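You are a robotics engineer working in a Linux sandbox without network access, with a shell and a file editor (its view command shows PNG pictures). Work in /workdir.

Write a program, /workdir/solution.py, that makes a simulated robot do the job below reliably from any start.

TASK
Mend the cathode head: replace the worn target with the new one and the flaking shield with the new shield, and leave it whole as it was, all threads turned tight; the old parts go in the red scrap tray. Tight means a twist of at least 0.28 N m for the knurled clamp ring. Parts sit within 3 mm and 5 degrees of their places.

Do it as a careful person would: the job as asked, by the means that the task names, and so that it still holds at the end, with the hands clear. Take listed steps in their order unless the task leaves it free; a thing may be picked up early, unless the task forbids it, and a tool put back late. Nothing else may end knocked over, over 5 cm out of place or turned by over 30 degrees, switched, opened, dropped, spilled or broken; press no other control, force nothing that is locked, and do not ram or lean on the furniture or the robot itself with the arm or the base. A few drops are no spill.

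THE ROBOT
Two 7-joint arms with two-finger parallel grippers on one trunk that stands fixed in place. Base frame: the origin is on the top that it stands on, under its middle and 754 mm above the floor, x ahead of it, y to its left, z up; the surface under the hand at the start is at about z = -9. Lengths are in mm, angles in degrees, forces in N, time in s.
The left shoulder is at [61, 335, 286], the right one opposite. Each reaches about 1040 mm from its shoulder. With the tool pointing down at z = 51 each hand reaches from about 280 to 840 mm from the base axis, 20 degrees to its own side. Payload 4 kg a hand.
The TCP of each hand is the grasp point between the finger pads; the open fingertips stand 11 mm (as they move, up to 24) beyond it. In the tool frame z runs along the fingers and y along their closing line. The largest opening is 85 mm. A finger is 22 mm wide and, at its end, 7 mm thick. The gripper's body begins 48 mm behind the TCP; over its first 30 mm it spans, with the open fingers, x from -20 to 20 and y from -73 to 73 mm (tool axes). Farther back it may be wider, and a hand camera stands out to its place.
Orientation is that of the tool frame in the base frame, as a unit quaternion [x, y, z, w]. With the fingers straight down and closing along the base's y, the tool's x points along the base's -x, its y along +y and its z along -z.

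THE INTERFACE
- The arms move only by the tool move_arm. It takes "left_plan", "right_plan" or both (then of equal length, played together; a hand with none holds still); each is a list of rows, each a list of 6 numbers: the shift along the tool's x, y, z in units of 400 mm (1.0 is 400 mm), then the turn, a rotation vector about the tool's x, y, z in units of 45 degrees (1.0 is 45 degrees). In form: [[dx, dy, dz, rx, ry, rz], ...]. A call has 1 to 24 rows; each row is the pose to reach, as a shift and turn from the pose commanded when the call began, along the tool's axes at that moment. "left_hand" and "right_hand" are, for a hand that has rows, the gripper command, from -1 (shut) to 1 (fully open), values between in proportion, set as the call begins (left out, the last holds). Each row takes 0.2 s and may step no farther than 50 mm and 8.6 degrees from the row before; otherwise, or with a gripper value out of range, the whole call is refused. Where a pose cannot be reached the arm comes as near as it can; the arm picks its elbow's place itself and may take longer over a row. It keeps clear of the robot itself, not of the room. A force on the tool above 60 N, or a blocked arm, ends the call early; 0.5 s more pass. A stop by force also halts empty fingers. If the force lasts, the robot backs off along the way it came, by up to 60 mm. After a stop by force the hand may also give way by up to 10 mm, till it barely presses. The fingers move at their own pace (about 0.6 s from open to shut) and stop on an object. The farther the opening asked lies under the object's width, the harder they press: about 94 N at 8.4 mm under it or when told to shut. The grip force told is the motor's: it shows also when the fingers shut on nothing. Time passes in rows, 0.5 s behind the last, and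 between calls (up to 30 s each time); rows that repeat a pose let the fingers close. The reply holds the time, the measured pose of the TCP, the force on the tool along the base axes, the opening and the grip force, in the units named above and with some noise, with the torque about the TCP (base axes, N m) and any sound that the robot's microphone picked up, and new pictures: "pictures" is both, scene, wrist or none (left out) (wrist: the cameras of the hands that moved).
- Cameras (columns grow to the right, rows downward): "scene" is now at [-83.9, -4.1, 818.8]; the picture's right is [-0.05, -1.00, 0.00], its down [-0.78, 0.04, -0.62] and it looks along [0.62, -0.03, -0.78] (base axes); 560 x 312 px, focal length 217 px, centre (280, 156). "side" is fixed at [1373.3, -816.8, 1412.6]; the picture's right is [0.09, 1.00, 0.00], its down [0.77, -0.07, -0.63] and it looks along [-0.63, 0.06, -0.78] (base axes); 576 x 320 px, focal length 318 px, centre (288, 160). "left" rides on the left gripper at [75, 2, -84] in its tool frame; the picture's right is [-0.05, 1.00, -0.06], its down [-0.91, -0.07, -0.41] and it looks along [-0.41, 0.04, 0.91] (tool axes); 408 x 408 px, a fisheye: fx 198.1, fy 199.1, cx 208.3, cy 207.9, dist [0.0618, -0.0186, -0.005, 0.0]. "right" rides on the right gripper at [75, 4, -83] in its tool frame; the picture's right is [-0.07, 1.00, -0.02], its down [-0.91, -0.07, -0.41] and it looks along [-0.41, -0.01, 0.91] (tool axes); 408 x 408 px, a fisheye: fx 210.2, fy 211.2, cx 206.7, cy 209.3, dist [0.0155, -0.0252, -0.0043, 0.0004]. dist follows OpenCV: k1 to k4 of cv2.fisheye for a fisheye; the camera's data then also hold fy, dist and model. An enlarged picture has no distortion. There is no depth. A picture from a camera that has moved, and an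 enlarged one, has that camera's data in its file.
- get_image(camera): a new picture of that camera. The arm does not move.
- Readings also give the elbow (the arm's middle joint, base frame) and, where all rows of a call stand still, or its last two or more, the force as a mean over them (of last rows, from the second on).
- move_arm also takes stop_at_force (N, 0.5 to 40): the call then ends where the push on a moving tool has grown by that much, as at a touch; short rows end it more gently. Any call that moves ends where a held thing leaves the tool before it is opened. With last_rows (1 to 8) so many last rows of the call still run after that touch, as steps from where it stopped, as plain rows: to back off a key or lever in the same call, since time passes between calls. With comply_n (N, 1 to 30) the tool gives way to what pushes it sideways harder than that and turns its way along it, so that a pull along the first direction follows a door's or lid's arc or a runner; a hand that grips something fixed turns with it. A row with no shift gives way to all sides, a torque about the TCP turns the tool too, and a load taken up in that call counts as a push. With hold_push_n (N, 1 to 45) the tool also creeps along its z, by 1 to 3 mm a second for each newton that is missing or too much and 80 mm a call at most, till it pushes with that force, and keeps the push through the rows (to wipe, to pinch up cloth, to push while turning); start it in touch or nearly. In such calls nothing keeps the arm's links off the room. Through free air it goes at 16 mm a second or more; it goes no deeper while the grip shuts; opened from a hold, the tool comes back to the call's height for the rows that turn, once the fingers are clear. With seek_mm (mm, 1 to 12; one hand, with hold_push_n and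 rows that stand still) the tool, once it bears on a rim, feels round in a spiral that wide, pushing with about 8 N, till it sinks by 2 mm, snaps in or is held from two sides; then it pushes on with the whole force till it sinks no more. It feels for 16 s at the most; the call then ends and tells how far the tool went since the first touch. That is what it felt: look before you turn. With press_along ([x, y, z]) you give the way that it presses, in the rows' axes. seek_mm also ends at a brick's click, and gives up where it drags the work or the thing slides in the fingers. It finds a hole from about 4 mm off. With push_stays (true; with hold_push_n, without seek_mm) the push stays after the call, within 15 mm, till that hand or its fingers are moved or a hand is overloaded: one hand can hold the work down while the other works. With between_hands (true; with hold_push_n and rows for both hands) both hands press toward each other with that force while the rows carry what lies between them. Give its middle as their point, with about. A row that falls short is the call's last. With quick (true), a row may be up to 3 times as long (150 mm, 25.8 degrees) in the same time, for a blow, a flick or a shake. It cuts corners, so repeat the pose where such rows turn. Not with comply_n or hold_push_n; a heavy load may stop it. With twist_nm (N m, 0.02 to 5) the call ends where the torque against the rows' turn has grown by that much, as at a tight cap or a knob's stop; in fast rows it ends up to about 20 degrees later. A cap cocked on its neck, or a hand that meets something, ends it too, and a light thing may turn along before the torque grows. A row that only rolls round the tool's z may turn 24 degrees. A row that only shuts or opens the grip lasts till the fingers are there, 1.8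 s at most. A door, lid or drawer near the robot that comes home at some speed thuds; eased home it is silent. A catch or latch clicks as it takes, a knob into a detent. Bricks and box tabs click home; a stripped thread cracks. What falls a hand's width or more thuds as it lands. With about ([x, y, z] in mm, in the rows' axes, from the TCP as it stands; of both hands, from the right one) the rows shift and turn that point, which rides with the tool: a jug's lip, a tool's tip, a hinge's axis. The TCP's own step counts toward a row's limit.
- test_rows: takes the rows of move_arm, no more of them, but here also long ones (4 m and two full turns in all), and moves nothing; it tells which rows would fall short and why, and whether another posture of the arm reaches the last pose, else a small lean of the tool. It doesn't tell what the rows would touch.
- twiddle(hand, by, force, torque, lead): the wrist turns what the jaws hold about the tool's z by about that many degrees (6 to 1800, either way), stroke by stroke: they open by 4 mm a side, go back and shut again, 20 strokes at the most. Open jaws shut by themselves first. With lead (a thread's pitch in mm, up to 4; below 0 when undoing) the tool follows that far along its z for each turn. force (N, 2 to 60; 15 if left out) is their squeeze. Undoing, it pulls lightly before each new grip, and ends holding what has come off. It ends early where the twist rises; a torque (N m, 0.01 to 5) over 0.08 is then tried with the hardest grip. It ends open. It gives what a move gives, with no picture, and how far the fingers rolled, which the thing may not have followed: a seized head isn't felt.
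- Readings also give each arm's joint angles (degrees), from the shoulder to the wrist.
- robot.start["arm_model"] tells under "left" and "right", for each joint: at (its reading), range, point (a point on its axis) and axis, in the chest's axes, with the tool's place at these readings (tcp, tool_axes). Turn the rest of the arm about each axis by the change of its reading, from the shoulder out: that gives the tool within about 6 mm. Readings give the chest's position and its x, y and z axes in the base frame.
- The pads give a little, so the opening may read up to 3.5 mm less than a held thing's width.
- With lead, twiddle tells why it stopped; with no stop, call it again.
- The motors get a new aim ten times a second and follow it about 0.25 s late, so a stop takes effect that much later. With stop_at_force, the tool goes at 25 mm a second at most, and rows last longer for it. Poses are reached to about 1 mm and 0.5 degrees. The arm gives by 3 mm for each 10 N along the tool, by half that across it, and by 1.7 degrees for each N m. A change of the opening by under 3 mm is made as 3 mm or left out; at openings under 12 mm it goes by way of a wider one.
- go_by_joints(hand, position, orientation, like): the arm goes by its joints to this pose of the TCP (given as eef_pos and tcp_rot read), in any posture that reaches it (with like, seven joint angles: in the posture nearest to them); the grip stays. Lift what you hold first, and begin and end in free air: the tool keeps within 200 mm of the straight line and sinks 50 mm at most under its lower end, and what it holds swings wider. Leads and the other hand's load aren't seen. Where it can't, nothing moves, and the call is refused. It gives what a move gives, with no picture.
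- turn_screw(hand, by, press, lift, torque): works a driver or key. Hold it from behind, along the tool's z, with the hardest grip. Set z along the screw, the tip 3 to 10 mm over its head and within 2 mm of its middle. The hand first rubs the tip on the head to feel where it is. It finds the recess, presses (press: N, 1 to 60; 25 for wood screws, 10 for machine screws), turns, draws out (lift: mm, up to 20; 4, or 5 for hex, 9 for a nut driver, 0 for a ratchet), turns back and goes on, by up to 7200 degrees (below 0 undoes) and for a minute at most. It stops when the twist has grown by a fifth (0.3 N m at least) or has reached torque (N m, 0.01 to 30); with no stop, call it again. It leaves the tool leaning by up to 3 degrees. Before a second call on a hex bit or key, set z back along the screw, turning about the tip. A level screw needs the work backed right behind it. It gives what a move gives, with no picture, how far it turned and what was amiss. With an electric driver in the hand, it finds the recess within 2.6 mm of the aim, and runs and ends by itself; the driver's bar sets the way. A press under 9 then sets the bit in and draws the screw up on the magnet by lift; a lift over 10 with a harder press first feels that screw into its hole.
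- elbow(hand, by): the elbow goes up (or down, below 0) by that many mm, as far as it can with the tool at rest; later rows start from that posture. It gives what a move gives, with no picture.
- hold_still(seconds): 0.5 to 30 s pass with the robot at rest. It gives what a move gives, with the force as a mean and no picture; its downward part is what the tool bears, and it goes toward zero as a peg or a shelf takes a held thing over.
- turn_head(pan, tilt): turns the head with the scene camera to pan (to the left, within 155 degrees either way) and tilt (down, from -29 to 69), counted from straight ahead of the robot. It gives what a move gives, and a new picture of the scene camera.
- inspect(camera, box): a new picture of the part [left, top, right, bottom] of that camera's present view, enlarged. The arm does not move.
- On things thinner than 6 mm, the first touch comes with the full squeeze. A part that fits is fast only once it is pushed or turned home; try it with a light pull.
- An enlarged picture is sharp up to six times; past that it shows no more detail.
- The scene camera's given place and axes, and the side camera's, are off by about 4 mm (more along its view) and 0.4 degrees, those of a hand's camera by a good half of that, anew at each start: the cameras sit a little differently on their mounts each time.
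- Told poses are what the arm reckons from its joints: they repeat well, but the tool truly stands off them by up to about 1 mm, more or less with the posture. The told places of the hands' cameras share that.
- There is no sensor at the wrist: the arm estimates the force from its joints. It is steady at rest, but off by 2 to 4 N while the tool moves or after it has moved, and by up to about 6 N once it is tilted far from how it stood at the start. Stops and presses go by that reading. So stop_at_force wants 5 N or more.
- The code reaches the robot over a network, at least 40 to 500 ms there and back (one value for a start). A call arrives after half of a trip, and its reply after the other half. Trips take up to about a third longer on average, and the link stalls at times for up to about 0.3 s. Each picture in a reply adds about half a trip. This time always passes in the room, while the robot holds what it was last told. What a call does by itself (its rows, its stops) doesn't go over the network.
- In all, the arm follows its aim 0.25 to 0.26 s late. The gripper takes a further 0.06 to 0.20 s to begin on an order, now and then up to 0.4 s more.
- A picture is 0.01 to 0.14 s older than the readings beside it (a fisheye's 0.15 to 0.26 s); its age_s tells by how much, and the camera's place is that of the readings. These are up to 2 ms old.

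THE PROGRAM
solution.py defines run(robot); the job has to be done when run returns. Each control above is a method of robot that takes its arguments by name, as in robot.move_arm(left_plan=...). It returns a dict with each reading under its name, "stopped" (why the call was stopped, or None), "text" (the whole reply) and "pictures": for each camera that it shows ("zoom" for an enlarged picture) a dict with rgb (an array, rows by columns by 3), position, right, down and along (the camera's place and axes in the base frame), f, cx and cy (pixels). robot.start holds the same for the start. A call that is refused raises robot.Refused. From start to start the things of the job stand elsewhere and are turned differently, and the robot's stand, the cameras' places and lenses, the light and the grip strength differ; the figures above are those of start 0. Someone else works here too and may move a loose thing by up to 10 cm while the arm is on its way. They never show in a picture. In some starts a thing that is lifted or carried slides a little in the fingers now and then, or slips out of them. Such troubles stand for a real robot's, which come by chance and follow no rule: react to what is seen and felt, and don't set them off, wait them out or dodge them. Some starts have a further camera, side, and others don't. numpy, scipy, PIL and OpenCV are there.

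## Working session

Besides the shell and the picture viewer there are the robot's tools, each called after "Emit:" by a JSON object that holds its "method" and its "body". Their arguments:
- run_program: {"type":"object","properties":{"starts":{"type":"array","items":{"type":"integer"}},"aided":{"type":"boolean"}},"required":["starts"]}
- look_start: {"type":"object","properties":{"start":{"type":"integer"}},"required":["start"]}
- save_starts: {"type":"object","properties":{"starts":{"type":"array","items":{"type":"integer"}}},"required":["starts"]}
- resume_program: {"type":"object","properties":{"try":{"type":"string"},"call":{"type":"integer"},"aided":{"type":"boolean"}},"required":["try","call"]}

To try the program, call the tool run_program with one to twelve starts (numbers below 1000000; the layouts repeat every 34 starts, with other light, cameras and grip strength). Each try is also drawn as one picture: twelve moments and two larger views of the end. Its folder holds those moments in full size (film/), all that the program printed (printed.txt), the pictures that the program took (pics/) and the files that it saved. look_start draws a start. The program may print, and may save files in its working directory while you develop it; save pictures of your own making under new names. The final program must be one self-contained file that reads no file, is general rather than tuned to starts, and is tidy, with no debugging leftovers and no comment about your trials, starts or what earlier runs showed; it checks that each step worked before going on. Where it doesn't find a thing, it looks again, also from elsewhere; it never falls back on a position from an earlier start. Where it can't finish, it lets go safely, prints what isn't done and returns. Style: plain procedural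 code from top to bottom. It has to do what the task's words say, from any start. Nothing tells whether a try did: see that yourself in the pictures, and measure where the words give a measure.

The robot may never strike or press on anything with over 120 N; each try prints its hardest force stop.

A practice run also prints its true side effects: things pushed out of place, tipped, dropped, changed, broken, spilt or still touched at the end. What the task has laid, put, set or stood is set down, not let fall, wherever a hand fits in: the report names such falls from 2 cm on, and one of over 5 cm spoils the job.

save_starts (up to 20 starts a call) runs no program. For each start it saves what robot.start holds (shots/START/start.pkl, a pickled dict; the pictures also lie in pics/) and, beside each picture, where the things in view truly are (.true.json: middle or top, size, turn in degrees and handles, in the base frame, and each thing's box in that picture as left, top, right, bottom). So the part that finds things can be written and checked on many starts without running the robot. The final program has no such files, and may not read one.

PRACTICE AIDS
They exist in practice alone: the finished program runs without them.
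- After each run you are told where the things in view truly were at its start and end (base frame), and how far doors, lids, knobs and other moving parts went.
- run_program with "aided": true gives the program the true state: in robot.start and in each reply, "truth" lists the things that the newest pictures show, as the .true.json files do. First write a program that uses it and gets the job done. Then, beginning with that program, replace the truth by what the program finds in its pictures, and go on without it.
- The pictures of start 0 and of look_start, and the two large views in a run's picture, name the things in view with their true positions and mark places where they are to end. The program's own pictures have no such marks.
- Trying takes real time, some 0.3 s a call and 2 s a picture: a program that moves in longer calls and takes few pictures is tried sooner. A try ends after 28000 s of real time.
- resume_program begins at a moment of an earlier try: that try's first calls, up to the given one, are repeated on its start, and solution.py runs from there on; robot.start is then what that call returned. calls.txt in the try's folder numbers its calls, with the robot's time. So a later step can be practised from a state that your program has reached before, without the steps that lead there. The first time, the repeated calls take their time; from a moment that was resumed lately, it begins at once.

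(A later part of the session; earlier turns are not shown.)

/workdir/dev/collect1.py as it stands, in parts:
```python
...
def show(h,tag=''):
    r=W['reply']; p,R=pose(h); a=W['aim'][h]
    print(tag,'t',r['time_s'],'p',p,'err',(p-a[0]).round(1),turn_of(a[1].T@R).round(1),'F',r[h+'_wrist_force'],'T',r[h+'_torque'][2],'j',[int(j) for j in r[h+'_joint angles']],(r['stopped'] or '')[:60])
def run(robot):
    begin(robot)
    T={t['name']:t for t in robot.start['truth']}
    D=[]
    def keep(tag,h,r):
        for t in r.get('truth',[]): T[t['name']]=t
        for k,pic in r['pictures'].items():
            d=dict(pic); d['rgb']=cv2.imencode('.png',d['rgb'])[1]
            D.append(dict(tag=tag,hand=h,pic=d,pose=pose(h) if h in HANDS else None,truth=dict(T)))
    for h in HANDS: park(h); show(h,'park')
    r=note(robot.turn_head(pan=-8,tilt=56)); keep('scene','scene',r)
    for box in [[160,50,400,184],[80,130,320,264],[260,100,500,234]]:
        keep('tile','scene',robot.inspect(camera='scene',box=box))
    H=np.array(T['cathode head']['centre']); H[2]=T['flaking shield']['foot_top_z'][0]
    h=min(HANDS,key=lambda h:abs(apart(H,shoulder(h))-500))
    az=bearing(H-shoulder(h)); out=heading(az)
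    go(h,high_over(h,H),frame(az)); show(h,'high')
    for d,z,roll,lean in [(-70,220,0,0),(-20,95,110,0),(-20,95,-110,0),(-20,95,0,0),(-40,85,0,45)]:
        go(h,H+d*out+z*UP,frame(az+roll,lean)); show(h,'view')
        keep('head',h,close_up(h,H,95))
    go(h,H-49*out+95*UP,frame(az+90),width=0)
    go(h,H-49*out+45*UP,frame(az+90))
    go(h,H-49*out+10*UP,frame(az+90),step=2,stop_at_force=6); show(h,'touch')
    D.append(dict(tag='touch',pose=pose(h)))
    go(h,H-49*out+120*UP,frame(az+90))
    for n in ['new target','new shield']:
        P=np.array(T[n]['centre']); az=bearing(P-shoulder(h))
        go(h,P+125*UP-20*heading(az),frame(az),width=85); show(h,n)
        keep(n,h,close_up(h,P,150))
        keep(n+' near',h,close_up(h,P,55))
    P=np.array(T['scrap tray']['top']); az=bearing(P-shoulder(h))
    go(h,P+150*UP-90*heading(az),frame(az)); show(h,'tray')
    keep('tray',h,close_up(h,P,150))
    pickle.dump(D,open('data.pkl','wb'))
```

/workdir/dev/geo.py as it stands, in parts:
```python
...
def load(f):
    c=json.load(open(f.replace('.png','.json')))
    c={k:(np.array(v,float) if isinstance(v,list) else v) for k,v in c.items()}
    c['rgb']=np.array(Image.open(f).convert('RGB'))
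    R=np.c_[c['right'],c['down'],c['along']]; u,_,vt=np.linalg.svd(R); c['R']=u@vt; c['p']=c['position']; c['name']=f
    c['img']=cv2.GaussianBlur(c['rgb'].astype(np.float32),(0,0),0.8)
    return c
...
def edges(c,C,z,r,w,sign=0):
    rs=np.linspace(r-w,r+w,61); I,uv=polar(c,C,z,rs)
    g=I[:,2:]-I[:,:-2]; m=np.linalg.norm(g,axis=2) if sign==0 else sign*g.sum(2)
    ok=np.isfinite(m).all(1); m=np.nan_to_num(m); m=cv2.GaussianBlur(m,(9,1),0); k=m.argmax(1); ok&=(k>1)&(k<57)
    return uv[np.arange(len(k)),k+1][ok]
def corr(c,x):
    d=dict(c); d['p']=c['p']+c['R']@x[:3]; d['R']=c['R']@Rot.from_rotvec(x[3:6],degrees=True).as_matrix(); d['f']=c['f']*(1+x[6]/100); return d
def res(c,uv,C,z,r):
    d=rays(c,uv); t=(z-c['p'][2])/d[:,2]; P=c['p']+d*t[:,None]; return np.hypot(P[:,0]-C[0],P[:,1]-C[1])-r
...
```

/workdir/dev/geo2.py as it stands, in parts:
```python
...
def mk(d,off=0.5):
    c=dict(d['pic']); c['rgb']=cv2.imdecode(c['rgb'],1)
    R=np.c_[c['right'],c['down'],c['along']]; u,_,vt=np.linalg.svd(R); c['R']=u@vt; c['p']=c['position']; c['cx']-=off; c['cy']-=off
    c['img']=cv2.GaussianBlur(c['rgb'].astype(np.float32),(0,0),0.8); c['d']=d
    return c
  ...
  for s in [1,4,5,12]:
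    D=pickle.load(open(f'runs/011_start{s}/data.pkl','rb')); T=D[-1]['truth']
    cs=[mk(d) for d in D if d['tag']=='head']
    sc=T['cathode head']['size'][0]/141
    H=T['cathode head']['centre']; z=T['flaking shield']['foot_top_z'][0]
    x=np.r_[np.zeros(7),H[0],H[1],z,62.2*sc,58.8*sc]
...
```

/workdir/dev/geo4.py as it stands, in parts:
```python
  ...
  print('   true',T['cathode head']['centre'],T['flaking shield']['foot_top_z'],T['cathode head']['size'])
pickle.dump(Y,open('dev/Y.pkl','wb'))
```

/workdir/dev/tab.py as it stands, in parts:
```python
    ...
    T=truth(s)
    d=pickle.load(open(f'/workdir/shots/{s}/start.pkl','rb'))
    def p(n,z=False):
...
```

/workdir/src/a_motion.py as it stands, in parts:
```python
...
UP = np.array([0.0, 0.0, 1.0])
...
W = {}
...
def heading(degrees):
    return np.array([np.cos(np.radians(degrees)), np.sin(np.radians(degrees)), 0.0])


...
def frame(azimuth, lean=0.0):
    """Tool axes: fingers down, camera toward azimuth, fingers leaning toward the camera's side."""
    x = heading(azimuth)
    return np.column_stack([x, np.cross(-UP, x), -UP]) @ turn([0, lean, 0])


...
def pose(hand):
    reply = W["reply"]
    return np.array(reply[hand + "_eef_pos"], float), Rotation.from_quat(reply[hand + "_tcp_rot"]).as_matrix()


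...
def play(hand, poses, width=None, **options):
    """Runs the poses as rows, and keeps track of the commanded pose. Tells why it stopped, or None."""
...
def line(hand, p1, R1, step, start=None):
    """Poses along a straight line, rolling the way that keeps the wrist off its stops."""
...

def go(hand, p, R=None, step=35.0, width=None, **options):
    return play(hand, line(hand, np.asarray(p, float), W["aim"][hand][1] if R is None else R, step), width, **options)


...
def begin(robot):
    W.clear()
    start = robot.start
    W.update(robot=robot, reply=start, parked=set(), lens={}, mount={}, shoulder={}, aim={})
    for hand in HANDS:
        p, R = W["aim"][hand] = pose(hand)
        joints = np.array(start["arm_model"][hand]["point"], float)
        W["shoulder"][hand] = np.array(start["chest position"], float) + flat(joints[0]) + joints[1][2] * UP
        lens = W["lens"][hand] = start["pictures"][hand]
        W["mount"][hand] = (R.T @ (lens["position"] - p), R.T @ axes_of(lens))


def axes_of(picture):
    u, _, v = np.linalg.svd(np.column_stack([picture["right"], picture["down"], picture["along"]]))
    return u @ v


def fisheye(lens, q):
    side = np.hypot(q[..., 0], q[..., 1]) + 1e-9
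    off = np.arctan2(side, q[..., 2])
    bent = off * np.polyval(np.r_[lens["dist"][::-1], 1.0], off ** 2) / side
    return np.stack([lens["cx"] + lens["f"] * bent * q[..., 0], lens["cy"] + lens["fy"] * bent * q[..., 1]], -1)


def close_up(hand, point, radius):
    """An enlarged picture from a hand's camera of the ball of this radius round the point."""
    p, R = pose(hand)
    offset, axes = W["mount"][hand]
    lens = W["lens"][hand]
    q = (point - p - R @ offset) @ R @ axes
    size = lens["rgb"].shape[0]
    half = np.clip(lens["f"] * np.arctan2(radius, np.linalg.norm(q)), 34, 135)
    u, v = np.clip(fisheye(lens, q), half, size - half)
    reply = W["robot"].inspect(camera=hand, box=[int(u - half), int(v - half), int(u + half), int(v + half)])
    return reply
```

```bash
cd /workdir; cat > dev/geo5.py <<'E'
import sys; sys.path.insert(0,'dev')
from geo2 import *
Y=pickle.load(open('dev/Y.pkl','rb'))
for s in [1,4,5,12]:
  D=pickle.load(open(f'runs/011_start{s}/data.pkl','rb')); T=D[-1]['truth']
  cs=[mk(d) for d in D if d['tag']=='head']
  x0=Y[s,0.3]
  for free in [1,0]:
    y=np.r_[x0[11:],x0[6],0,0,0,np.zeros(25)]
    def cir(y): return [(x0[10],0,1),(y[0],0,-1),(y[1],y[5],-1),(y[2],y[5],1),(y[3],y[6],0),(y[4],y[6],0)]
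    def cam(i,y):
        c=corr(cs[i],np.r_[x0[:6],y[7]*free]); v=y[11+5*i:16+5*i]; c['cx']=c['cx']+free*y[8]*c['f']/100; c['cy']=c['cy']+free*y[9]*c['f']/100
        c['f']=np.array([c['f'],c['f']*(1+free*y[10]/100)])
        Q=Rot.from_rotvec([v[3],v[4],0],degrees=True).as_matrix()
        c['p']=x0[7:10]+Q@(c['p']-x0[7:10])+v[:3]; c['R']=Q@c['R']; return c
    for w in [1.5,1.2,1]:
        E=[(i,k,edges(cam(i,y),x0[7:9],x0[9]+h,r,w,sg)) for i in range(5) for k,(r,h,sg) in enumerate(cir(y))]
        def rr(y):
            C=[cam(i,y) for i in range(5)]
            return [res(C[i],uv,x0[7:9],x0[9]+cir(y)[k][1],cir(y)[k][0]) for i,k,uv in E]
        f=lambda y:np.r_[np.concatenate([a*(0.3 if e[1]>3 else 1) for a,e in zip(rr(y),E)]),y[7:11]*.01]
        o=least_squares(f,y,loss='cauchy',f_scale=.25); y=o.x
    print(s,'cost',round(o.cost,1),(y[:7]/x0[10]*62).round(2),'f cx cy asp',y[7:11].round(2))
    print('    ',np.array([np.median(abs(a)) for a in rr(y)]).reshape(5,6).mean(0).round(2))
  p=pickle.load(open(f'shots/{s}/start.pkl','rb'))['pictures'][D[-1]['hand']]; print('   lens',p['f'],p['fy'],p['cx'],p['cy'],p['dist'])
E
python3 dev/geo5.py
```

```text
1 cost 36.2 [58.76  5.93 14.13 19.97 28.84 36.64 44.34] f cx cy asp [-1.34 -0.01 -0.31 -0.13]
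     [0.11 0.11 0.1  0.1  0.23 0.23]
1 cost 53.4 [58.87  6.   14.29 20.31 29.16 36.38 44.06] f cx cy asp [0. 0. 0. 0.]
     [0.2  0.19 0.11 0.17 0.2  0.29]
   lens 211.4 212.4 204.8 210.5 [ 0.0139 -0.0096 -0.0075  0.0003]
4 cost 33.0 [58.69  5.89 14.14 19.9  28.83 36.72 44.43] f cx cy asp [-1.97  0.12 -0.36 -0.15]
     [0.11 0.11 0.09 0.08 0.21 0.18]
4 cost 33.3 [58.69  5.92 14.2  19.99 28.95 36.7  44.42] f cx cy asp [ 0. -0.  0.  0.]
     [0.11 0.11 0.09 0.08 0.23 0.17]
   lens 221.5 222.6 206.6 208.4 [ 0.0069 -0.0296 -0.0037  0.0003]
5 cost 28.2 [58.63  5.89 14.2  20.03 28.9  36.52 44.2 ] f cx cy asp [-0.81  0.05 -0.12 -0.02]
     [0.1  0.1  0.08 0.07 0.19 0.18]
5 cost 27.8 [58.63  5.89 14.21 20.05 28.93 36.64 44.33] f cx cy asp [-0.  0. -0.  0.]
     [0.09 0.1  0.07 0.07 0.19 0.17]
   lens 200.7 201.7 209.9 202.2 [ 0.05   -0.0209 -0.0008  0.0005]
12 cost 37.0 [58.76  5.94 14.15 20.08 28.88 36.49 44.13] f cx cy asp [-1.39 -0.   -0.12 -0.08]
     [0.12 0.13 0.1  0.09 0.2  0.19]
12 cost 66.2 [58.75  6.03 14.34 20.43 29.27 36.22 43.87] f cx cy asp [0. 0. 0. 0.]
     [0.25 0.22 0.15 0.17 0.24 0.28]
   lens 230.5 231.7 198.3 207.5 [-0.0133 -0.025  -0.0057  0.0006]
```

```bash
cd /workdir; cat > dev/geo6.py <<'E'
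import sys; sys.path.insert(0,'dev')
from geo2 import *
G=[(62,0,1),(58.68,0,-1),(5.91,36.65,-1),(14.2,36.65,1)]
for s in [1,4,5,12]:
  D=pickle.load(open(f'runs/011_start{s}/data.pkl','rb')); T=D[-1]['truth']
  cs=[mk(d) for d in D if d['tag']=='head']
  H=np.array(T['cathode head']['centre']); H[2]=T['flaking shield']['foot_top_z'][0]
  sc=T['cathode head']['size'][0]/141.8
  V=[];EE=[]
  for c0 in cs:
    def cam(v):
        c=dict(c0); Q=Rot.from_rotvec([v[3],v[4],0],degrees=True).as_matrix().T
        c['p']=H+Q@(c['p']-H-v[:3]); c['R']=Q@c['R']; return c
    v=np.zeros(5)
    for w in [6,4,3,2,1.5,1.2]:
        E=[edges(cam(v),H,H[2]+h*sc,r*sc,w,sg) for r,h,sg in G]
        f=lambda v:np.concatenate([res(cam(v),uv,H,H[2]+g[1]*sc,g[0]*sc) for uv,g in zip(E,G)])
        v=least_squares(f,v,loss='soft_l1',f_scale=.2).x
    print(s,v.round(2),np.median(abs(f(v))).round(2),(c0['p']-H).round(0)); EE.append(E)
  for usef in [0,1]:
    f=lambda x:np.concatenate([res(corr(c,np.r_[x[:6],x[6]*usef]),uv,H+x[7:10],H[2]+x[9]+g[1]*sc*x[10],g[0]*sc*x[10]) for c,E in zip(cs,EE) for uv,g in zip(E,G)])
    o=least_squares(f,np.r_[np.zeros(10),1],loss='soft_l1',f_scale=.3,x_scale='jac'); print('   BA',o.x.round(3),round(o.cost,1))
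E
python3 dev/geo6.py
```

```text
1 [ 1.9   2.14  5.49 -0.05 -0.33] 0.1 [ 12.   9. 306.]
1 [-2.54 -0.6   3.03 -0.08 -0.24] 0.11 [-76.  56. 181.]
1 [ 1.61 -1.54  3.39  0.11  0.07] 0.09 [-16. -90. 181.]
1 [ 0.02  1.61  2.95 -0.13  0.1 ] 0.08 [ 59.  25. 181.]
1 [-2.89  0.92  2.52 -0.07 -0.03] 0.08 [-41. -10. 205.]
   BA [  1.746  -2.207   5.426  -0.336   0.043  -0.169 910.281  -0.433  -0.303  -0.686   0.993] 131.0
   BA [ 1.695 -1.875 -1.687 -0.187  0.044 -0.175  3.342 -0.269 -0.24  -1.364  1.   ] 84.0
4 [-3.12 -2.   -2.22 -0.35  0.07] 0.09 [  6. -10. 307.]
4 [ 3.63 -2.66 -2.96 -0.06 -0.3 ] 0.11 [ 41.  80. 181.]
4 [ 0.18  4.58 -3.14  0.12  0.13] 0.09 [-91.   2. 181.]
4 [-2.51 -0.63 -3.04 -0.27  0.01] 0.08 [ 33. -53. 181.]
4 [-2.4  -3.35 -2.39 -0.44 -0.18] 0.08 [-23.  36. 204.]
   BA [  -2.035   -0.396   -2.921   -0.231   -0.594    0.269 -144.625    0.567    0.388   -0.298    1.002] 126.9
   BA [-2.03  -0.278 -3.841 -0.192 -0.592  0.269  0.439  0.572  0.382 -0.331  1.002] 126.3
5 [ 0.57  2.91 -3.41  0.28 -0.06] 0.08 [ 11.   2. 306.]
5 [-1.29  0.16 -3.31 -0.15  0.28] 0.08 [-25.  86. 181.]
5 [ 1.56  0.26 -3.2  -0.07 -0.26] 0.08 [-65. -58. 181.]
5 [ 0.39  2.19 -2.91  0.27  0.01] 0.08 [ 58. -15. 182.]
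5 [ 2.31  0.99 -2.76  0.07 -0.07] 0.08 [-40.  19. 202.]
   BA [   1.205    1.068   -2.535    0.034    0.052    0.437 -187.393    0.059    0.591    0.141    0.997] 36.1
   BA [ 1.2    1.111 -2.901  0.049  0.053  0.437  0.176  0.064  0.589  0.122  0.997] 35.9
12 [ 0.95  1.59  3.27  0.05 -0.08] 0.11 [  8.   6. 302.]
12 [-1.81  0.91  1.14 -0.36 -0.07] 0.11 [-72.  53. 176.]
12 [-0.45 -0.77  1.21  0.06  0.01] 0.11 [-16. -86. 177.]
12 [-0.44  0.76  1.74 -0.12  0.33] 0.09 [ 55.  23. 177.]
12 [-2.6   1.35  0.46 -0.27  0.01] 0.11 [-40. -12. 199.]
   BA [  -1.341   -1.185    3.72    -0.266    0.508   -0.563 1051.259   -1.139    0.601   -1.631    0.998] 203.2
   BA [-1.231 -0.598 -1.911 -0.05   0.465 -0.563  2.906 -1.084  0.616 -1.851  0.999] 161.9
```

```bash
cd /workdir; python3 - <<'E'
s=open('dev/collect1.py').read()
s=s.replace("[(-70,220,0,0),(-20,95,110,0),(-20,95,-110,0),(-20,95,0,0),(-40,85,0,45)]","[(-70,220,0,0),(-70,95,0,0),(-130,95,0,0),(-10,95,0,0),(-10,95,110,0),(-10,95,-110,0),(-40,85,0,45)]")
s=s.replace("; show(h,'view')","").replace("; show(h,'park')","").replace("; show(h,'high')","").replace("; show(h,n)","").replace("; show(h,'tray')","")
s=s.replace("H-49*out","H-58*out").replace("frame(az+90)","frame(az)")
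s=s.replace("        keep('head',h,close_up(h,H,95))","        keep('head',h,close_up(h,H,95))\n        if z==220: keep('head',h,close_up(h,H,150))")
s=s.replace("""    for box in [[160,50,400,184],[80,130,320,264],[260,100,500,234]]:
        keep('tile','scene',robot.inspect(camera='scene',box=box))
""","""    c=r['pictures']['scene']
    for n in ['cathode head','new shield']:
        q=(np.array(T[n]['centre'])-c['position'])@axes_of(c); u,v=q[:2]/q[2]*c['f']+[280,156]
        keep('tile','scene',robot.inspect(camera='scene',box=[int(u-90),int(v-50),int(u+90),int(v+50)]))
""")
s=s.replace("go(h,P+150*UP-90*heading(az),frame(az))","go(h,P+150*UP-50*heading(az),frame(az,20))")
open('dev/collect1.py','w').write(s)
s=open('src/a_motion.py').read()
s=s.replace("""    u, v = np.clip(fisheye(lens, q), half, size - half)
""","""    u, v = np.clip(fisheye(lens, q), half + 25, size - half - 25)
""")
open('src/a_motion.py','w').write(s)
E
cat src/a_motion.py dev/collect1.py > solution.py
```

```text
(no output)
```

Emit:
{"method": "run_program", "body": {"starts": [1,9,13,18,24,33], "aided": true}}

```text
start 1: the program ran to its end; ended at 64 s after 36 calls; force stops 0; side effects: none; picture: runs/012_start1/film.png
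truly, at the start (base frame, mm): cathode head middle [734.0, -90.0, 27.0], turned 22.0 degrees; new target middle [713.0, -267.0, 11.0], turned 70.0 degrees; new shield middle [461.0, -171.0, 29.0], turned 10.0 degrees; worn target middle [734.0, -90.0, 54.0], turned 22.0 degrees; flaking shield middle [734.0, -90.0, 44.0], turned 22.0 degrees; scrap tray top [907.0, -212.0, 9.0], turned 166.0 degrees; sputter leaflet middle [769.0, 131.0, 129.0], turned -13.0 degrees; sputter head kit board middle [707.0, -122.0, 1.0], turned -11.0 degrees; blue lab t-shirt middle [205.0, -73.0, 41.0], its own corners (two of the hem, then the upper outer ends) [[298.0, -86.0, 1.0], [190.0, -90.0, -1.0], [311.0, 35.0, 9.0], [259.0, -147.0, -2.0]], the middle of its top edge [104.0, -18.0, 2.0], 12% lying open
truly, at the end (base frame, mm): cathode head middle [734.0, -90.0, 27.0], turned 22.0 degrees; new target middle [713.0, -267.0, 11.0], turned 70.0 degrees; new shield middle [461.0, -171.0, 29.0], turned 10.0 degrees; worn target middle [734.0, -90.0, 54.0], turned 22.0 degrees; flaking shield middle [734.0, -90.0, 44.0], turned 22.0 degrees; scrap tray top [907.0, -212.0, 9.0], turned 166.0 degrees; red scrap tray middle [907.0, -212.0, 15.0], turned 166.0 degrees; sputter head kit board middle [707.0, -122.0, 1.0], turned -11.0 degrees; sputter leaflet middle [769.0, 131.0, 129.0], turned -13.0 degrees
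touch t 53.4 p [ 679.5 -110.    46.1] err [0. 0. 0.] [0. 0. 0.] F [-0.5, -1.0, 0.9] T -0.12 j [12, 63, -18, 52, 18, 67, -9] stopped in row 13 (right hand): the force on the tool change

start 9: the program ran to its end; ended at 63 s after 36 calls; force stops 0; side effects: none; picture: runs/012_start9/film.png
truly, at the start (base frame, mm): cathode head middle [669.0, 70.0, 27.0], turned -2.0 degrees; new target middle [541.0, 17.0, 12.0], turned 177.0 degrees; knurled clamp ring middle [669.0, 70.0, 48.0], turned 134.0 degrees; new shield middle [500.0, -26.0, 28.0], turned 26.0 degrees; worn target middle [669.0, 70.0, 50.0], turned -2.0 degrees; flaking shield middle [669.0, 70.0, 41.0], turned -2.0 degrees; scrap tray top [908.0, 51.0, 11.0], turned -171.0 degrees; blue lab t-shirt middle [188.0, -22.0, 42.0], its own corners (two of the hem, then the upper outer ends) [[280.0, -3.0, 2.0], [180.0, -42.0, 0.0], [253.0, 115.0, 11.0], [263.0, -73.0, 0.0]], the middle of its top edge [74.0, -3.0, 4.0], 12% lying open; sputter leaflet middle [704.0, 359.0, 135.0], turned 7.0 degrees; sputter head kit board middle [685.0, 93.0, 3.0], turned 7.0 degrees
truly, at the end (base frame, mm): cathode head middle [669.0, 70.0, 27.0], turned -2.0 degrees; new target middle [541.0, 17.0, 12.0], turned 177.0 degrees; knurled clamp ring middle [669.0, 70.0, 48.0], turned 134.0 degrees; new shield middle [500.0, -26.0, 28.0], turned 26.0 degrees; worn target middle [669.0, 70.0, 50.0], turned -2.0 degrees; flaking shield middle [669.0, 70.0, 41.0], turned -2.0 degrees; scrap tray top [908.0, 51.0, 11.0], turned -171.0 degrees; red scrap tray middle [908.0, 51.0, 17.0], turned -171.0 degrees; sputter head kit board middle [685.0, 93.0, 3.0], turned 7.0 degrees; sputter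 leaflet middle [704.0, 359.0, 135.0], turned 7.0 degrees
touch t 55.8 p [615.7  92.5  44.4] err [0. 0. 0.] [0. 0. 0.] F [-0.2, -1.6, 1.0] T -0.03 j [19, 55, -6, 68, 6, 56, -4] stopped in row 14 (left hand): the force on the tool changed

start 13: the program ran to its end; ended at 65 s after 36 calls; force stops 0; side effects: none; picture: runs/012_start13/film.png
truly, at the start (base frame, mm): cathode head middle [335.0, -310.0, 21.0], turned -103.0 degrees; new target middle [169.0, -302.0, -2.0], turned 94.0 degrees; knurled clamp ring middle [335.0, -310.0, 43.0], turned -103.0 degrees; new shield middle [199.0, -157.0, 19.0], turned -2.0 degrees; worn target middle [335.0, -310.0, 45.0], turned -103.0 degrees; flaking shield middle [335.0, -310.0, 36.0], turned -103.0 degrees; scrap tray top [364.0, -508.0, 4.0], turned 95.0 degrees; red scrap tray middle [364.0, -508.0, 10.0], turned 95.0 degrees; sputter leaflet middle [638.0, -308.0, 132.0], turned -84.0 degrees; sputter head kit board middle [374.0, -306.0, -4.0], turned -84.0 degrees; blue lab t-shirt middle [266.0, 192.0, 36.0], its own corners (two of the hem, then the upper outer ends) [[284.0, 100.0, -4.0], [246.0, 201.0, -6.0], [402.0, 125.0, 4.0], [214.0, 118.0, -7.0]], the middle of its top edge [287.0, 306.0, -3.0], 12% lying open
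truly, at the end (base frame, mm): cathode head middle [335.0, -310.0, 21.0], turned -103.0 degrees; new target middle [169.0, -302.0, -2.0], turned 94.0 degrees; knurled clamp ring middle [335.0, -310.0, 43.0], turned -103.0 degrees; new shield middle [199.0, -157.0, 19.0], turned -2.0 degrees; worn target middle [335.0, -310.0, 45.0], turned -103.0 degrees; flaking shield middle [335.0, -310.0, 36.0], turned -103.0 degrees; scrap tray top [364.0, -508.0, 4.0], turned 95.0 degrees; red scrap tray middle [364.0, -508.0, 10.0], turned 95.0 degrees; sputter head kit board middle [374.0, -306.0, -4.0], turned -84.0 degrees; sputter leaflet middle [638.0, -308.0, 132.0], turned -84.0 degrees
touch t 55.5 p [ 311.9 -256.2   37.8] err [0. 0. 0.] [0. 0. 0.] F [-0.4, -0.3, -0.3] T 0.17 j [59, 60, -16, 58, 16, 62, -9] stopped in row 14 (left hand): the force on the tool changed

start 18: the program ran to its end; ended at 61 s after 36 calls; force stops 0; side effects: none; picture: runs/012_start18/film.png
truly, at the start (base frame, mm): cathode head middle [658.0, 236.0, 21.0], turned 42.0 degrees; new target middle [654.0, 111.0, 5.0], turned 65.0 degrees; knurled clamp ring middle [658.0, 236.0, 44.0], turned 42.0 degrees; new shield middle [568.0, 8.0, 20.0], turned 88.0 degrees; worn target middle [658.0, 236.0, 47.0], turned 42.0 degrees; flaking shield middle [658.0, 236.0, 38.0], turned 42.0 degrees; scrap tray top [884.0, 210.0, 3.0], turned -174.0 degrees; sputter leaflet middle [610.0, 460.0, 129.0], turned 14.0 degrees; blue lab t-shirt middle [193.0, 27.0, 35.0], its own corners (two of the hem, then the upper outer ends) [[282.0, 57.0, -5.0], [187.0, 6.0, -7.0], [241.0, 171.0, 3.0], [274.0, -15.0, -8.0]], the middle of its top edge [78.0, 33.0, -4.0],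 12% lying open; sputter head kit board middle [678.0, 203.0, -5.0], turned 14.0 degrees
truly, at the end (base frame, mm): cathode head middle [658.0, 236.0, 21.0], turned 42.0 degrees; new target middle [654.0, 111.0, 5.0], turned 65.0 degrees; knurled clamp ring middle [658.0, 236.0, 44.0], turned 42.0 degrees; new shield middle [568.0, 8.0, 20.0], turned 88.0 degrees; worn target middle [658.0, 236.0, 47.0], turned 42.0 degrees; flaking shield middle [658.0, 236.0, 38.0], turned 42.0 degrees; scrap tray top [884.0, 210.0, 3.0], turned -174.0 degrees; red scrap tray middle [884.0, 210.0, 9.0], turned -174.0 degrees; sputter head kit board middle [678.0, 203.0, -5.0], turned 14.0 degrees; sputter leaflet middle [610.0, 460.0, 129.0], turned 14.0 degrees
touch t 52.7 p [601.  244.6  36.3] err [0. 0. 0.] [0. 0. 0.] F [-1.8, -1.3, 0.2] T 0.13 j [5, 49, -6, 83, 6, 47, -5] stopped in row 15 (left hand): the force on the tool changed

start 24: the program ran to its end; ended at 64 s after 36 calls; force stops 0; side effects: none; picture: runs/012_start24/film.png
truly, at the start (base frame, mm): cathode head middle [672.0, -89.0, 22.0], turned -3.0 degrees; new target middle [484.0, -5.0, 5.0], turned 67.0 degrees; knurled clamp ring middle [672.0, -89.0, 46.0], turned -3.0 degrees; new shield middle [461.0, -187.0, 22.0], turned -5.0 degrees; worn target middle [672.0, -89.0, 48.0], turned -3.0 degrees; flaking shield middle [672.0, -89.0, 39.0], turned -3.0 degrees; scrap tray top [894.0, -123.0, 4.0], turned -103.0 degrees; sputter leaflet middle [708.0, 220.0, 132.0], turned -7.0 degrees; blue lab t-shirt middle [182.0, -52.0, 35.0], its own corners (two of the hem, then the upper outer ends) [[277.0, -55.0, -5.0], [170.0, -70.0, -7.0], [278.0, 66.0, 3.0], [244.0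, -120.0, -7.0]], the middle of its top edge [76.0, -7.0, -4.0], 12% lying open; sputter head kit board middle [692.0, -55.0, -4.0], turned -7.0 degrees
truly, at the end (base frame, mm): cathode head middle [672.0, -89.0, 22.0], turned -3.0 degrees; new target middle [484.0, -5.0, 5.0], turned 67.0 degrees; knurled clamp ring middle [672.0, -89.0, 46.0], turned -3.0 degrees; new shield middle [461.0, -187.0, 22.0], turned -5.0 degrees; worn target middle [672.0, -89.0, 48.0], turned -3.0 degrees; flaking shield middle [672.0, -89.0, 39.0], turned -3.0 degrees; scrap tray top [894.0, -123.0, 4.0], turned -103.0 degrees; red scrap tray middle [894.0, -123.0, 10.0], turned -103.0 degrees; sputter head kit board middle [692.0, -55.0, -4.0], turned -7.0 degrees; sputter leaflet middle [708.0, 220.0, 132.0], turned -7.0 degrees; wiring chart middle [845.0, -150.0, -227.0], turned -7.0 degrees
touch t 54.8 p [ 617.7 -110.8   38.3] err [0. 0. 0.] [0. 0. 0.] F [0.6, -0.5, 0.8] T 0.04 j [9, 57, -23, 70, 23, 57, -15] stopped in row 14 (right hand): the force on the tool change

start 33: the program ran to its end; ended at 85 s after 36 calls; force stops 0; side effects: none; picture: runs/012_start33/film.png
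truly, at the start (base frame, mm): cathode head middle [396.0, -175.0, 22.0], turned -72.0 degrees; new target middle [288.0, 61.0, 7.0], turned 98.0 degrees; knurled clamp ring middle [396.0, -175.0, 43.0], turned -72.0 degrees; new shield middle [194.0, 26.0, 20.0], turned -38.0 degrees; worn target middle [396.0, -175.0, 45.0], turned -72.0 degrees; flaking shield middle [396.0, -175.0, 37.0], turned -72.0 degrees; scrap tray top [297.0, -346.0, 6.0], turned 95.0 degrees; sputter leaflet middle [608.0, -179.0, 121.0], turned -92.0 degrees; red scrap tray middle [297.0, -346.0, 13.0], turned 95.0 degrees; sputter head kit board middle [349.0, -144.0, -2.0], turned -93.0 degrees
truly, at the end (base frame, mm): cathode head middle [396.0, -175.0, 22.0], turned -72.0 degrees; new target middle [288.0, 61.0, 7.0], turned 98.0 degrees; knurled clamp ring middle [396.0, -175.0, 43.0], turned -72.0 degrees; new shield middle [194.0, 26.0, 20.0], turned -38.0 degrees; worn target middle [396.0, -175.0, 45.0], turned -72.0 degrees; flaking shield middle [396.0, -175.0, 37.0], turned -72.0 degrees; scrap tray top [297.0, -346.0, 6.0], turned 95.0 degrees; red scrap tray middle [297.0, -346.0, 13.0], turned 95.0 degrees; sputter head kit board middle [349.0, -144.0, -2.0], turned -93.0 degrees; sputter leaflet middle [608.0, -179.0, 121.0], turned -92.0 degrees
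touch t 70.0 p [ 363.4 -126.2   39. ] err [0. 0. 0.] [0. 0. 0.] F [1.2, 0.9, 2.7] T 0.06 j [39, 53, -30, 83, 31, 52, -23] stopped in row 14 (left hand): the force on the tool changed
```

```bash
cd /workdir; sed -i 's/for s in \[1,4,5,12\]/for s in [1,9,13,18,24,33]/; s/011_start/012_start/' dev/geo6.py; cat >> dev/geo6.py <<'E'
  print('   touch',[round(d['pose'][0][2]-24-H[2],1) for d in D if d['tag']=='touch'])
E
python3 dev/geo6.py
```

```text
1 [ 0.96  1.95  2.71 -0.12 -0.11] 0.12 [ 12.   9. 306.]
1 [ 0.42  1.5   2.56  0.   -0.09] 0.2 [ 12.   9. 306.]
1 [ 1.61  1.76  5.83 -0.04 -0.27] 0.09 [ 12.   8. 182.]
1 [-0.77  0.62  2.98 -0.17  0.17] 0.08 [-46. -12. 182.]
1 [ 1.15  2.72  3.55 -0.11 -0.13] 0.11 [ 68.  29. 181.]
1 [-2.87 -1.27  3.42 -0.05 -0.18] 0.11 [-66.  58. 182.]
1 [ 1.54 -1.88  2.66  0.02  0.14] 0.11 [ -5. -86. 182.]
1 [-2.65  1.44  2.05  0.   -0.08] 0.08 [-41. -10. 205.]
   BA [   1.573   -1.499    3.405   -0.136    0.238   -0.425 -864.521   -0.082   -0.398   -1.764    1.007] 451.3
   BA [ 1.576 -1.278  2.632 -0.072  0.238 -0.427  0.485 -0.104 -0.402 -1.697  1.006] 448.6
   touch [np.float64(2.1)]
9 [ 0.49  1.03 -2.51 -0.24  0.09] 0.09 [ 12.  -3. 300.]
9 [ 0.65  1.13 -1.95 -0.18 -0.01] 0.17 [ 12.  -3. 300.]
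9 [ 1.07  1.72 -1.54 -0.22  0.03] 0.11 [ 12.  -2. 175.]
9 [ 0.9   2.88 -1.58 -0.25  0.1 ] 0.08 [-43.  22. 175.]
9 [ 0.89  1.61 -1.73 -0.22  0.15] 0.08 [ 68. -26. 176.]
9 [-1.96 -0.89 -0.75  0.01 -0.29] 0.09 [ -8.  86. 176.]
9 [ 1.69 -1.88 -2.    0.31  0.16] 0.09 [-63. -58. 176.]
9 [ 2.07  0.52 -1.74 -0.46  0.04] 0.09 [-35.  18. 200.]
   BA [    4.361     0.154    -2.102    -0.06     -0.652     0.355 -1756.722     0.134    -0.855     0.11      1.001] 164.1
   BA [ 4.373  0.275 -2.36  -0.027 -0.654  0.358  0.187  0.121 -0.852  0.159  1.001] 163.3
   touch [np.float64(0.4)]
13 [ 0.31 -2.18  0.77 -0.43 -0.18] 0.09 [  6.  -2. 301.]
13 [-0.6  -1.43 -1.1  -0.31 -0.01] 0.2 [  6.  -2. 301.]
13 [-0.57 -0.25 -2.12 -0.19 -0.  ] 0.12 [  6.  -2. 175.]
13 [-1.01 -0.49 -2.25 -0.13  0.05] 0.08 [-18.  54. 176.]
13 [-0.69 -2.32 -2.19 -0.28 -0.19] 0.08 [ 29. -58. 175.]
13 [ 2.28 -0.61 -2.32  0.02 -0.15] 0.11 [ 47.  63. 176.]
13 [ 0.87  1.65 -1.91  0.04 -0.05] 0.09 [-77.   0. 177.]
13 [ 0.77 -1.78 -1.36 -0.38 -0.33] 0.09 [-13.  43. 195.]
   BA [ -1.859  -0.645  -2.4    -0.476   0.072  -0.307 302.493   1.28   -0.002  -1.179   1.008] 370.8
   BA [-1.98  -0.114 -3.959 -0.332  0.12  -0.32   1.133  1.262  0.081 -0.84   1.005] 347.1
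   touch [np.float64(-0.2)]
18 [-1.68  1.37 -2.37 -0.01 -0.09] 0.11 [ 11.  -2. 306.]
18 [-2.54  1.06 -3.77 -0.05  0.12] 0.19 [ 11.  -2. 306.]
18 [-1.72  1.21 -3.69 -0.02 -0.17] 0.12 [ 11.  -3. 180.]
18 [-2.7   2.51 -3.16  0.01  0.11] 0.08 [-48.   7. 181.]
18 [-1.15  1.91 -5.01  0.12  0.11] 0.12 [ 71. -12. 180.]
18 [ 0.52 -0.96 -3.51 -0.11  0.02] 0.12 [-26.  82. 180.]
18 [ 0.55  3.57 -4.41  0.1   0.06] 0.12 [-50. -70. 180.]
18 [-0.08  0.28 -4.81 -0.14 -0.12] 0.12 [-42.   6. 204.]
   BA [   0.941   -1.112   -3.303   -0.028   -0.371    0.408 -651.645    0.223    0.989   -2.681    1.007] 371.3
   BA [ 0.945 -1.255 -2.999 -0.065 -0.373  0.408 -0.223  0.245  0.991 -2.769  1.008] 370.4
   touch [np.float64(-1.7)]
24 [ 1.38 -2.17  1.99 -0.16  0.16] 0.09 [ 11.   0. 304.]
24 [ 1.86 -2.01  1.18 -0.2   0.16] 0.16 [ 11.   0. 304.]
24 [ 1.74 -1.32  1.36 -0.16  0.25] 0.09 [ 11.   1. 179.]
24 [ 2.42 -1.25  0.9  -0.17  0.24] 0.08 [-45. -22. 179.]
24 [ 2.55 -1.24  1.62 -0.2   0.19] 0.08 [ 67.  23. 178.]
24 [-0.25  2.91  2.31 -0.12 -0.13] 0.12 [-60.  59. 179.]
24 [-2.43 -2.53  2.26  0.27  0.14] 0.11 [-12. -85. 179.]
24 [ 0.93 -2.77  2.08 -0.05  0.04] 0.09 [-37. -19. 201.]
   BA [  -1.243    2.117    2.297    0.356   -0.26     0.13  -422.263   -0.214   -0.298   -0.316    1.003] 189.7
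   BA [-1.242  2.044  2.536  0.335 -0.261  0.13  -0.154 -0.21  -0.297 -0.335  1.003] 189.3
   touch [np.float64(-0.7)]
33 [-0.7  -2.06  4.42 -0.05  0.14] 0.09 [ 11.  -6. 304.]
33 [-0.94 -2.01  4.35  0.02  0.09] 0.17 [ 11.  -6. 304.]
33 [-0.22 -2.23  4.48 -0.05  0.15] 0.08 [ 11.  -7. 180.]
33 [-0.77 -2.28  4.26 -0.02  0.2 ] 0.08 [-23.  43. 180.]
33 [-0.36 -1.97  4.78  0.05  0.24] 0.08 [ 44. -56. 180.]
33 [ 1.51  0.46  4.67 -0.22 -0.07] 0.1 [ 39.  77. 181.]
33 [-1.97  0.42  4.72  0.17 -0.18] 0.08 [-83. -15. 180.]
33 [-2.16  1.3   4.12  0.04  0.02] 0.11 [-19.  39. 203.]
   BA [ -0.986   0.079   5.023   0.139  -0.021  -0.279 -41.059  -0.204  -0.144  -0.118   1.   ] 80.4
   BA [-0.986  0.152  4.842  0.159 -0.02  -0.28   0.126 -0.208 -0.138 -0.087  0.999] 80.0
   touch [np.float64(0.0)]
```

```bash
cd /workdir; python3 - <<'E'
s=open('dev/collect1.py').read()
s=s.replace("frame(az+roll,lean))","frame(az+roll,lean),rest=4)").replace("width=85)","width=85,rest=4)")
s=s.replace("""    go(h,H-58*out+10*UP,frame(az),step=2,stop_at_force=6); show(h,'touch')
    D.append(dict(tag='touch',pose=pose(h)))
""","""    for k in range(3):
        go(h,H-58*out+10*UP,frame(az),step=[2,1,2][k],stop_at_force=[6,6,10][k])
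        D.append(dict(tag='touch',pose=pose(h)))
        go(h,H-58*out+34*UP,frame(az))
""")
open('dev/collect1.py','w').write(s)
s=open('src/a_motion.py').read()
s=s.replace("""def go(hand, p, R=None, step=35.0, width=None, **options):
    return play(hand, line(hand, np.asarray(p, float), W["aim"][hand][1] if R is None else R, step), width, **options)
""","""def go(hand, p, R=None, step=35.0, width=None, rest=0, **options):
    poses = line(hand, np.asarray(p, float), W["aim"][hand][1] if R is None else R, step)
    return play(hand, poses + poses[-1:] * rest, width, **options)
""")
open('src/a_motion.py','w').write(s)
E
cat src/a_motion.py dev/collect1.py > solution.py
```

```text
(no output)
```

Emit:
{"method": "run_program", "body": {"starts": [1,13,18,22], "aided": true}}

```text
start 1: the program ran to its end; ended at 77 s after 41 calls; force stops 0; side effects: none; picture: runs/013_start1/film.png
truly, at the start (base frame, mm): cathode head middle [734.0, -90.0, 27.0], turned 22.0 degrees; new target middle [713.0, -267.0, 11.0], turned 70.0 degrees; new shield middle [461.0, -171.0, 29.0], turned 10.0 degrees; worn target middle [734.0, -90.0, 54.0], turned 22.0 degrees; flaking shield middle [734.0, -90.0, 44.0], turned 22.0 degrees; scrap tray top [907.0, -212.0, 9.0], turned 166.0 degrees; sputter leaflet middle [769.0, 131.0, 129.0], turned -13.0 degrees; sputter head kit board middle [707.0, -122.0, 1.0], turned -11.0 degrees; blue lab t-shirt middle [205.0, -73.0, 41.0], its own corners (two of the hem, then the upper outer ends) [[298.0, -86.0, 1.0], [190.0, -90.0, -1.0], [311.0, 35.0, 9.0], [259.0, -147.0, -2.0]], the middle of its top edge [104.0, -18.0, 2.0], 12% lying open
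truly, at the end (base frame, mm): cathode head middle [734.0, -90.0, 27.0], turned 22.0 degrees; new target middle [713.0, -267.0, 11.0], turned 70.0 degrees; new shield middle [461.0, -171.0, 29.0], turned 10.0 degrees; worn target middle [734.0, -90.0, 54.0], turned 22.0 degrees; flaking shield middle [734.0, -90.0, 44.0], turned 22.0 degrees; scrap tray top [907.0, -212.0, 9.0], turned 166.0 degrees; red scrap tray middle [907.0, -212.0, 15.0], turned 166.0 degrees; sputter head kit board middle [707.0, -122.0, 1.0], turned -11.0 degrees; sputter leaflet middle [769.0, 131.0, 129.0], turned -13.0 degrees

start 13: the program ran to its end; ended at 79 s after 41 calls; force stops 0; side effects: none; picture: runs/013_start13/film.png
truly, at the start (base frame, mm): cathode head middle [335.0, -310.0, 21.0], turned -103.0 degrees; new target middle [169.0, -302.0, -2.0], turned 94.0 degrees; knurled clamp ring middle [335.0, -310.0, 43.0], turned -103.0 degrees; new shield middle [199.0, -157.0, 19.0], turned -2.0 degrees; worn target middle [335.0, -310.0, 45.0], turned -103.0 degrees; flaking shield middle [335.0, -310.0, 36.0], turned -103.0 degrees; scrap tray top [364.0, -508.0, 4.0], turned 95.0 degrees; red scrap tray middle [364.0, -508.0, 10.0], turned 95.0 degrees; sputter leaflet middle [638.0, -308.0, 132.0], turned -84.0 degrees; sputter head kit board middle [374.0, -306.0, -4.0], turned -84.0 degrees; blue lab t-shirt middle [266.0, 192.0, 36.0], its own corners (two of the hem, then the upper outer ends) [[284.0, 100.0, -4.0], [246.0, 201.0, -6.0], [402.0, 125.0, 4.0], [214.0, 118.0, -7.0]], the middle of its top edge [287.0, 306.0, -3.0], 12% lying open
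truly, at the end (base frame, mm): cathode head middle [335.0, -310.0, 21.0], turned -103.0 degrees; new target middle [169.0, -302.0, -2.0], turned 94.0 degrees; knurled clamp ring middle [335.0, -310.0, 43.0], turned -103.0 degrees; new shield middle [199.0, -157.0, 19.0], turned -2.0 degrees; worn target middle [335.0, -310.0, 45.0], turned -103.0 degrees; flaking shield middle [335.0, -310.0, 36.0], turned -103.0 degrees; scrap tray top [364.0, -508.0, 4.0], turned 95.0 degrees; red scrap tray middle [364.0, -508.0, 10.0], turned 95.0 degrees; sputter head kit board middle [374.0, -306.0, -4.0], turned -84.0 degrees; sputter leaflet middle [638.0, -308.0, 132.0], turned -84.0 degrees

start 18: the program ran to its end; ended at 76 s after 41 calls; force stops 0; side effects: none; picture: runs/013_start18/film.png
truly, at the start (base frame, mm): cathode head middle [658.0, 236.0, 21.0], turned 42.0 degrees; new target middle [654.0, 111.0, 5.0], turned 65.0 degrees; knurled clamp ring middle [658.0, 236.0, 44.0], turned 42.0 degrees; new shield middle [568.0, 8.0, 20.0], turned 88.0 degrees; worn target middle [658.0, 236.0, 47.0], turned 42.0 degrees; flaking shield middle [658.0, 236.0, 38.0], turned 42.0 degrees; scrap tray top [884.0, 210.0, 3.0], turned -174.0 degrees; sputter leaflet middle [610.0, 460.0, 129.0], turned 14.0 degrees; blue lab t-shirt middle [193.0, 27.0, 35.0], its own corners (two of the hem, then the upper outer ends) [[282.0, 57.0, -5.0], [187.0, 6.0, -7.0], [241.0, 171.0, 3.0], [274.0, -15.0, -8.0]], the middle of its top edge [78.0, 33.0, -4.0], 12% lying open; sputter head kit board middle [678.0, 203.0, -5.0], turned 14.0 degrees
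truly, at the end (base frame, mm): cathode head middle [658.0, 236.0, 21.0], turned 42.0 degrees; new target middle [654.0, 111.0, 5.0], turned 65.0 degrees; knurled clamp ring middle [658.0, 236.0, 44.0], turned 42.0 degrees; new shield middle [568.0, 8.0, 20.0], turned 88.0 degrees; worn target middle [658.0, 236.0, 47.0], turned 42.0 degrees; flaking shield middle [658.0, 236.0, 38.0], turned 42.0 degrees; scrap tray top [884.0, 210.0, 3.0], turned -174.0 degrees; red scrap tray middle [884.0, 210.0, 9.0], turned -174.0 degrees; sputter head kit board middle [678.0, 203.0, -5.0], turned 14.0 degrees; sputter leaflet middle [610.0, 460.0, 129.0], turned 14.0 degrees

start 22: the program ran to its end; ended at 79 s after 41 calls; force stops 0; side effects: none; picture: runs/013_start22/film.png
truly, at the start (base frame, mm): cathode head middle [716.0, 38.0, 30.0], turned 3.0 degrees; new target middle [614.0, -26.0, 13.0], turned -128.0 degrees; new shield middle [510.0, -87.0, 32.0], turned -53.0 degrees; worn target middle [716.0, 38.0, 56.0], turned 3.0 degrees; flaking shield middle [716.0, 38.0, 47.0], turned 3.0 degrees; scrap tray top [914.0, 26.0, 11.0], turned -168.0 degrees; sputter leaflet middle [679.0, 318.0, 125.0], turned 4.0 degrees; blue lab t-shirt middle [195.0, -36.0, 43.0], its own corners (two of the hem, then the upper outer ends) [[288.0, -22.0, 3.0], [186.0, -56.0, 1.0], [267.0, 98.0, 11.0], [268.0, -91.0, 1.0]], the middle of its top edge [83.0, -12.0, 4.0], 12% lying open
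truly, at the end (base frame, mm): cathode head middle [716.0, 38.0, 30.0], turned 3.0 degrees; new target middle [614.0, -26.0, 13.0], turned -128.0 degrees; knurled clamp ring middle [716.0, 38.0, 54.0], turned 141.0 degrees; new shield middle [510.0, -87.0, 32.0], turned -53.0 degrees; worn target middle [716.0, 38.0, 56.0], turned 3.0 degrees; flaking shield middle [716.0, 38.0, 47.0], turned 3.0 degrees; scrap tray top [914.0, 26.0, 11.0], turned -168.0 degrees; red scrap tray middle [914.0, 26.0, 17.0], turned -168.0 degrees; sputter head kit board middle [707.0, 60.0, 4.0], turned 3.0 degrees; sputter leaflet middle [679.0, 318.0, 125.0], turned 4.0 degrees; wiring chart middle [865.0, -10.0, -223.0], turned 4.0 degrees
```

```bash
cd /workdir; sed -i 's/for s in \[1,9,13,18,24,33\]/for s in [1,13,18,22]/; s/012_start/013_start/' dev/geo6.py; python3 dev/geo6.py
```

```text
1 [ 0.55  1.34  2.63 -0.1  -0.05] 0.12 [ 12.   8. 306.]
1 [ 0.51  1.21  2.74 -0.05 -0.04] 0.2 [ 12.   8. 306.]
1 [ 0.44  1.61  3.15 -0.11 -0.02] 0.11 [ 12.   8. 181.]
1 [ 0.73  1.45  3.39 -0.13 -0.08] 0.07 [-45. -12. 181.]
1 [ 0.06  1.82  3.33 -0.12  0.11] 0.11 [ 68.  29. 181.]
1 [-2.69 -1.03  3.15 -0.07 -0.19] 0.12 [-66.  59. 181.]
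1 [ 1.66 -1.94  3.16  0.02  0.1 ] 0.1 [ -6. -87. 181.]
1 [-2.39  0.77  3.03 -0.   -0.05] 0.11 [-40. -10. 206.]
   BA [   2.193   -0.679    4.124    0.008   -0.037   -0.211 -607.435   -0.416   -0.652    0.134    0.996] 85.2
   BA [ 2.194 -0.661  4.085  0.013 -0.037 -0.211  0.031 -0.418 -0.652  0.142  0.996] 85.2
   touch [np.float64(1.8), np.float64(1.6), np.float64(1.8)]
13 [-0.57 -1.02 -1.55 -0.2  -0.07] 0.09 [  6.  -2. 301.]
13 [-0.66 -0.93 -1.54 -0.24 -0.03] 0.19 [  6.  -2. 301.]
13 [-0.6  -0.64 -1.44 -0.21 -0.04] 0.09 [  6.  -2. 176.]
13 [-0.6  -0.63 -1.43 -0.21 -0.09] 0.08 [-17.  53. 176.]
13 [-0.53 -0.53 -1.52 -0.09 -0.02] 0.09 [ 30. -57. 176.]
13 [ 1.79 -1.12 -1.8  -0.04 -0.18] 0.11 [ 48.  63. 176.]
13 [ 0.44  1.57 -1.96  0.1   0.  ] 0.11 [-78.   1. 176.]
13 [ 0.64 -2.06 -1.   -0.19 -0.3 ] 0.11 [-14.  43. 195.]
   BA [  -1.37     0.601   -2.232   -0.16    -0.022   -0.143 -198.324    0.784    0.124    0.807    1.   ] 103.5
   BA [-1.373  0.638 -2.317 -0.15  -0.02  -0.144  0.063  0.782  0.128  0.822  1.   ] 103.4
   touch [np.float64(-0.2), np.float64(-0.1), np.float64(0.0)]
18 [-2.34  1.37 -4.   -0.01  0.07] 0.11 [ 11.  -3. 305.]
18 [-2.49  1.23 -3.71 -0.    0.09] 0.18 [ 11.  -3. 305.]
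18 [-2.22  1.2  -3.29 -0.05  0.07] 0.11 [ 11.  -3. 180.]
18 [-2.14  1.16 -3.36 -0.03  0.01] 0.08 [-48.   7. 180.]
18 [-2.36  1.59 -3.76  0.04  0.17] 0.12 [ 71. -12. 180.]
18 [ 0.4  -1.29 -3.57 -0.09  0.01] 0.12 [-24.  82. 180.]
18 [ 1.02  2.86 -3.65  0.06 -0.02] 0.12 [-51. -69. 180.]
18 [-0.05  1.39 -4.54  0.08 -0.07] 0.11 [-42.   6. 203.]
   BA [ -0.062  -0.752  -2.709   0.078   0.071  -0.165 -15.789  -0.072   1.075  -1.311   0.999] 93.6
   BA [-0.066 -0.903 -2.352  0.037  0.073 -0.166 -0.251 -0.059  1.073 -1.37   0.999] 91.8
   touch [np.float64(-1.6), np.float64(-1.0), np.float64(-1.7)]
22 [-0.92 -3.09 -2.41 -0.12  0.16] 0.08 [ 11.   1. 304.]
22 [-1.   -3.15 -2.24 -0.1   0.19] 0.15 [ 11.   1. 304.]
22 [-0.43 -2.9  -2.03 -0.11  0.21] 0.08 [ 12.   2. 179.]
22 [-0.59 -3.14 -1.93 -0.17  0.17] 0.04 [-44.  26. 179.]
22 [-0.5  -2.92 -2.25 -0.11  0.31] 0.08 [ 66. -23. 179.]
22 [ 1.96  0.51 -2.01 -0.09 -0.22] 0.08 [ -9.  84. 179.]
22 [-2.6   0.41 -2.15  0.39  0.11] 0.08 [-60. -58. 179.]
22 [-0.28 -3.   -1.4  -0.03  0.11] 0.08 [-36.  22. 200.]
   BA [  -1.959    1.636   -0.165    0.174   -0.096   -0.147 -172.512   -0.378   -0.437   -1.49     1.   ] 69.5
   BA [-1.946  1.432  0.308  0.117 -0.102 -0.146 -0.352 -0.359 -0.447 -1.576  1.001] 65.1
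   touch [np.float64(-1.4), np.float64(-1.2), np.float64(-1.2)]
```

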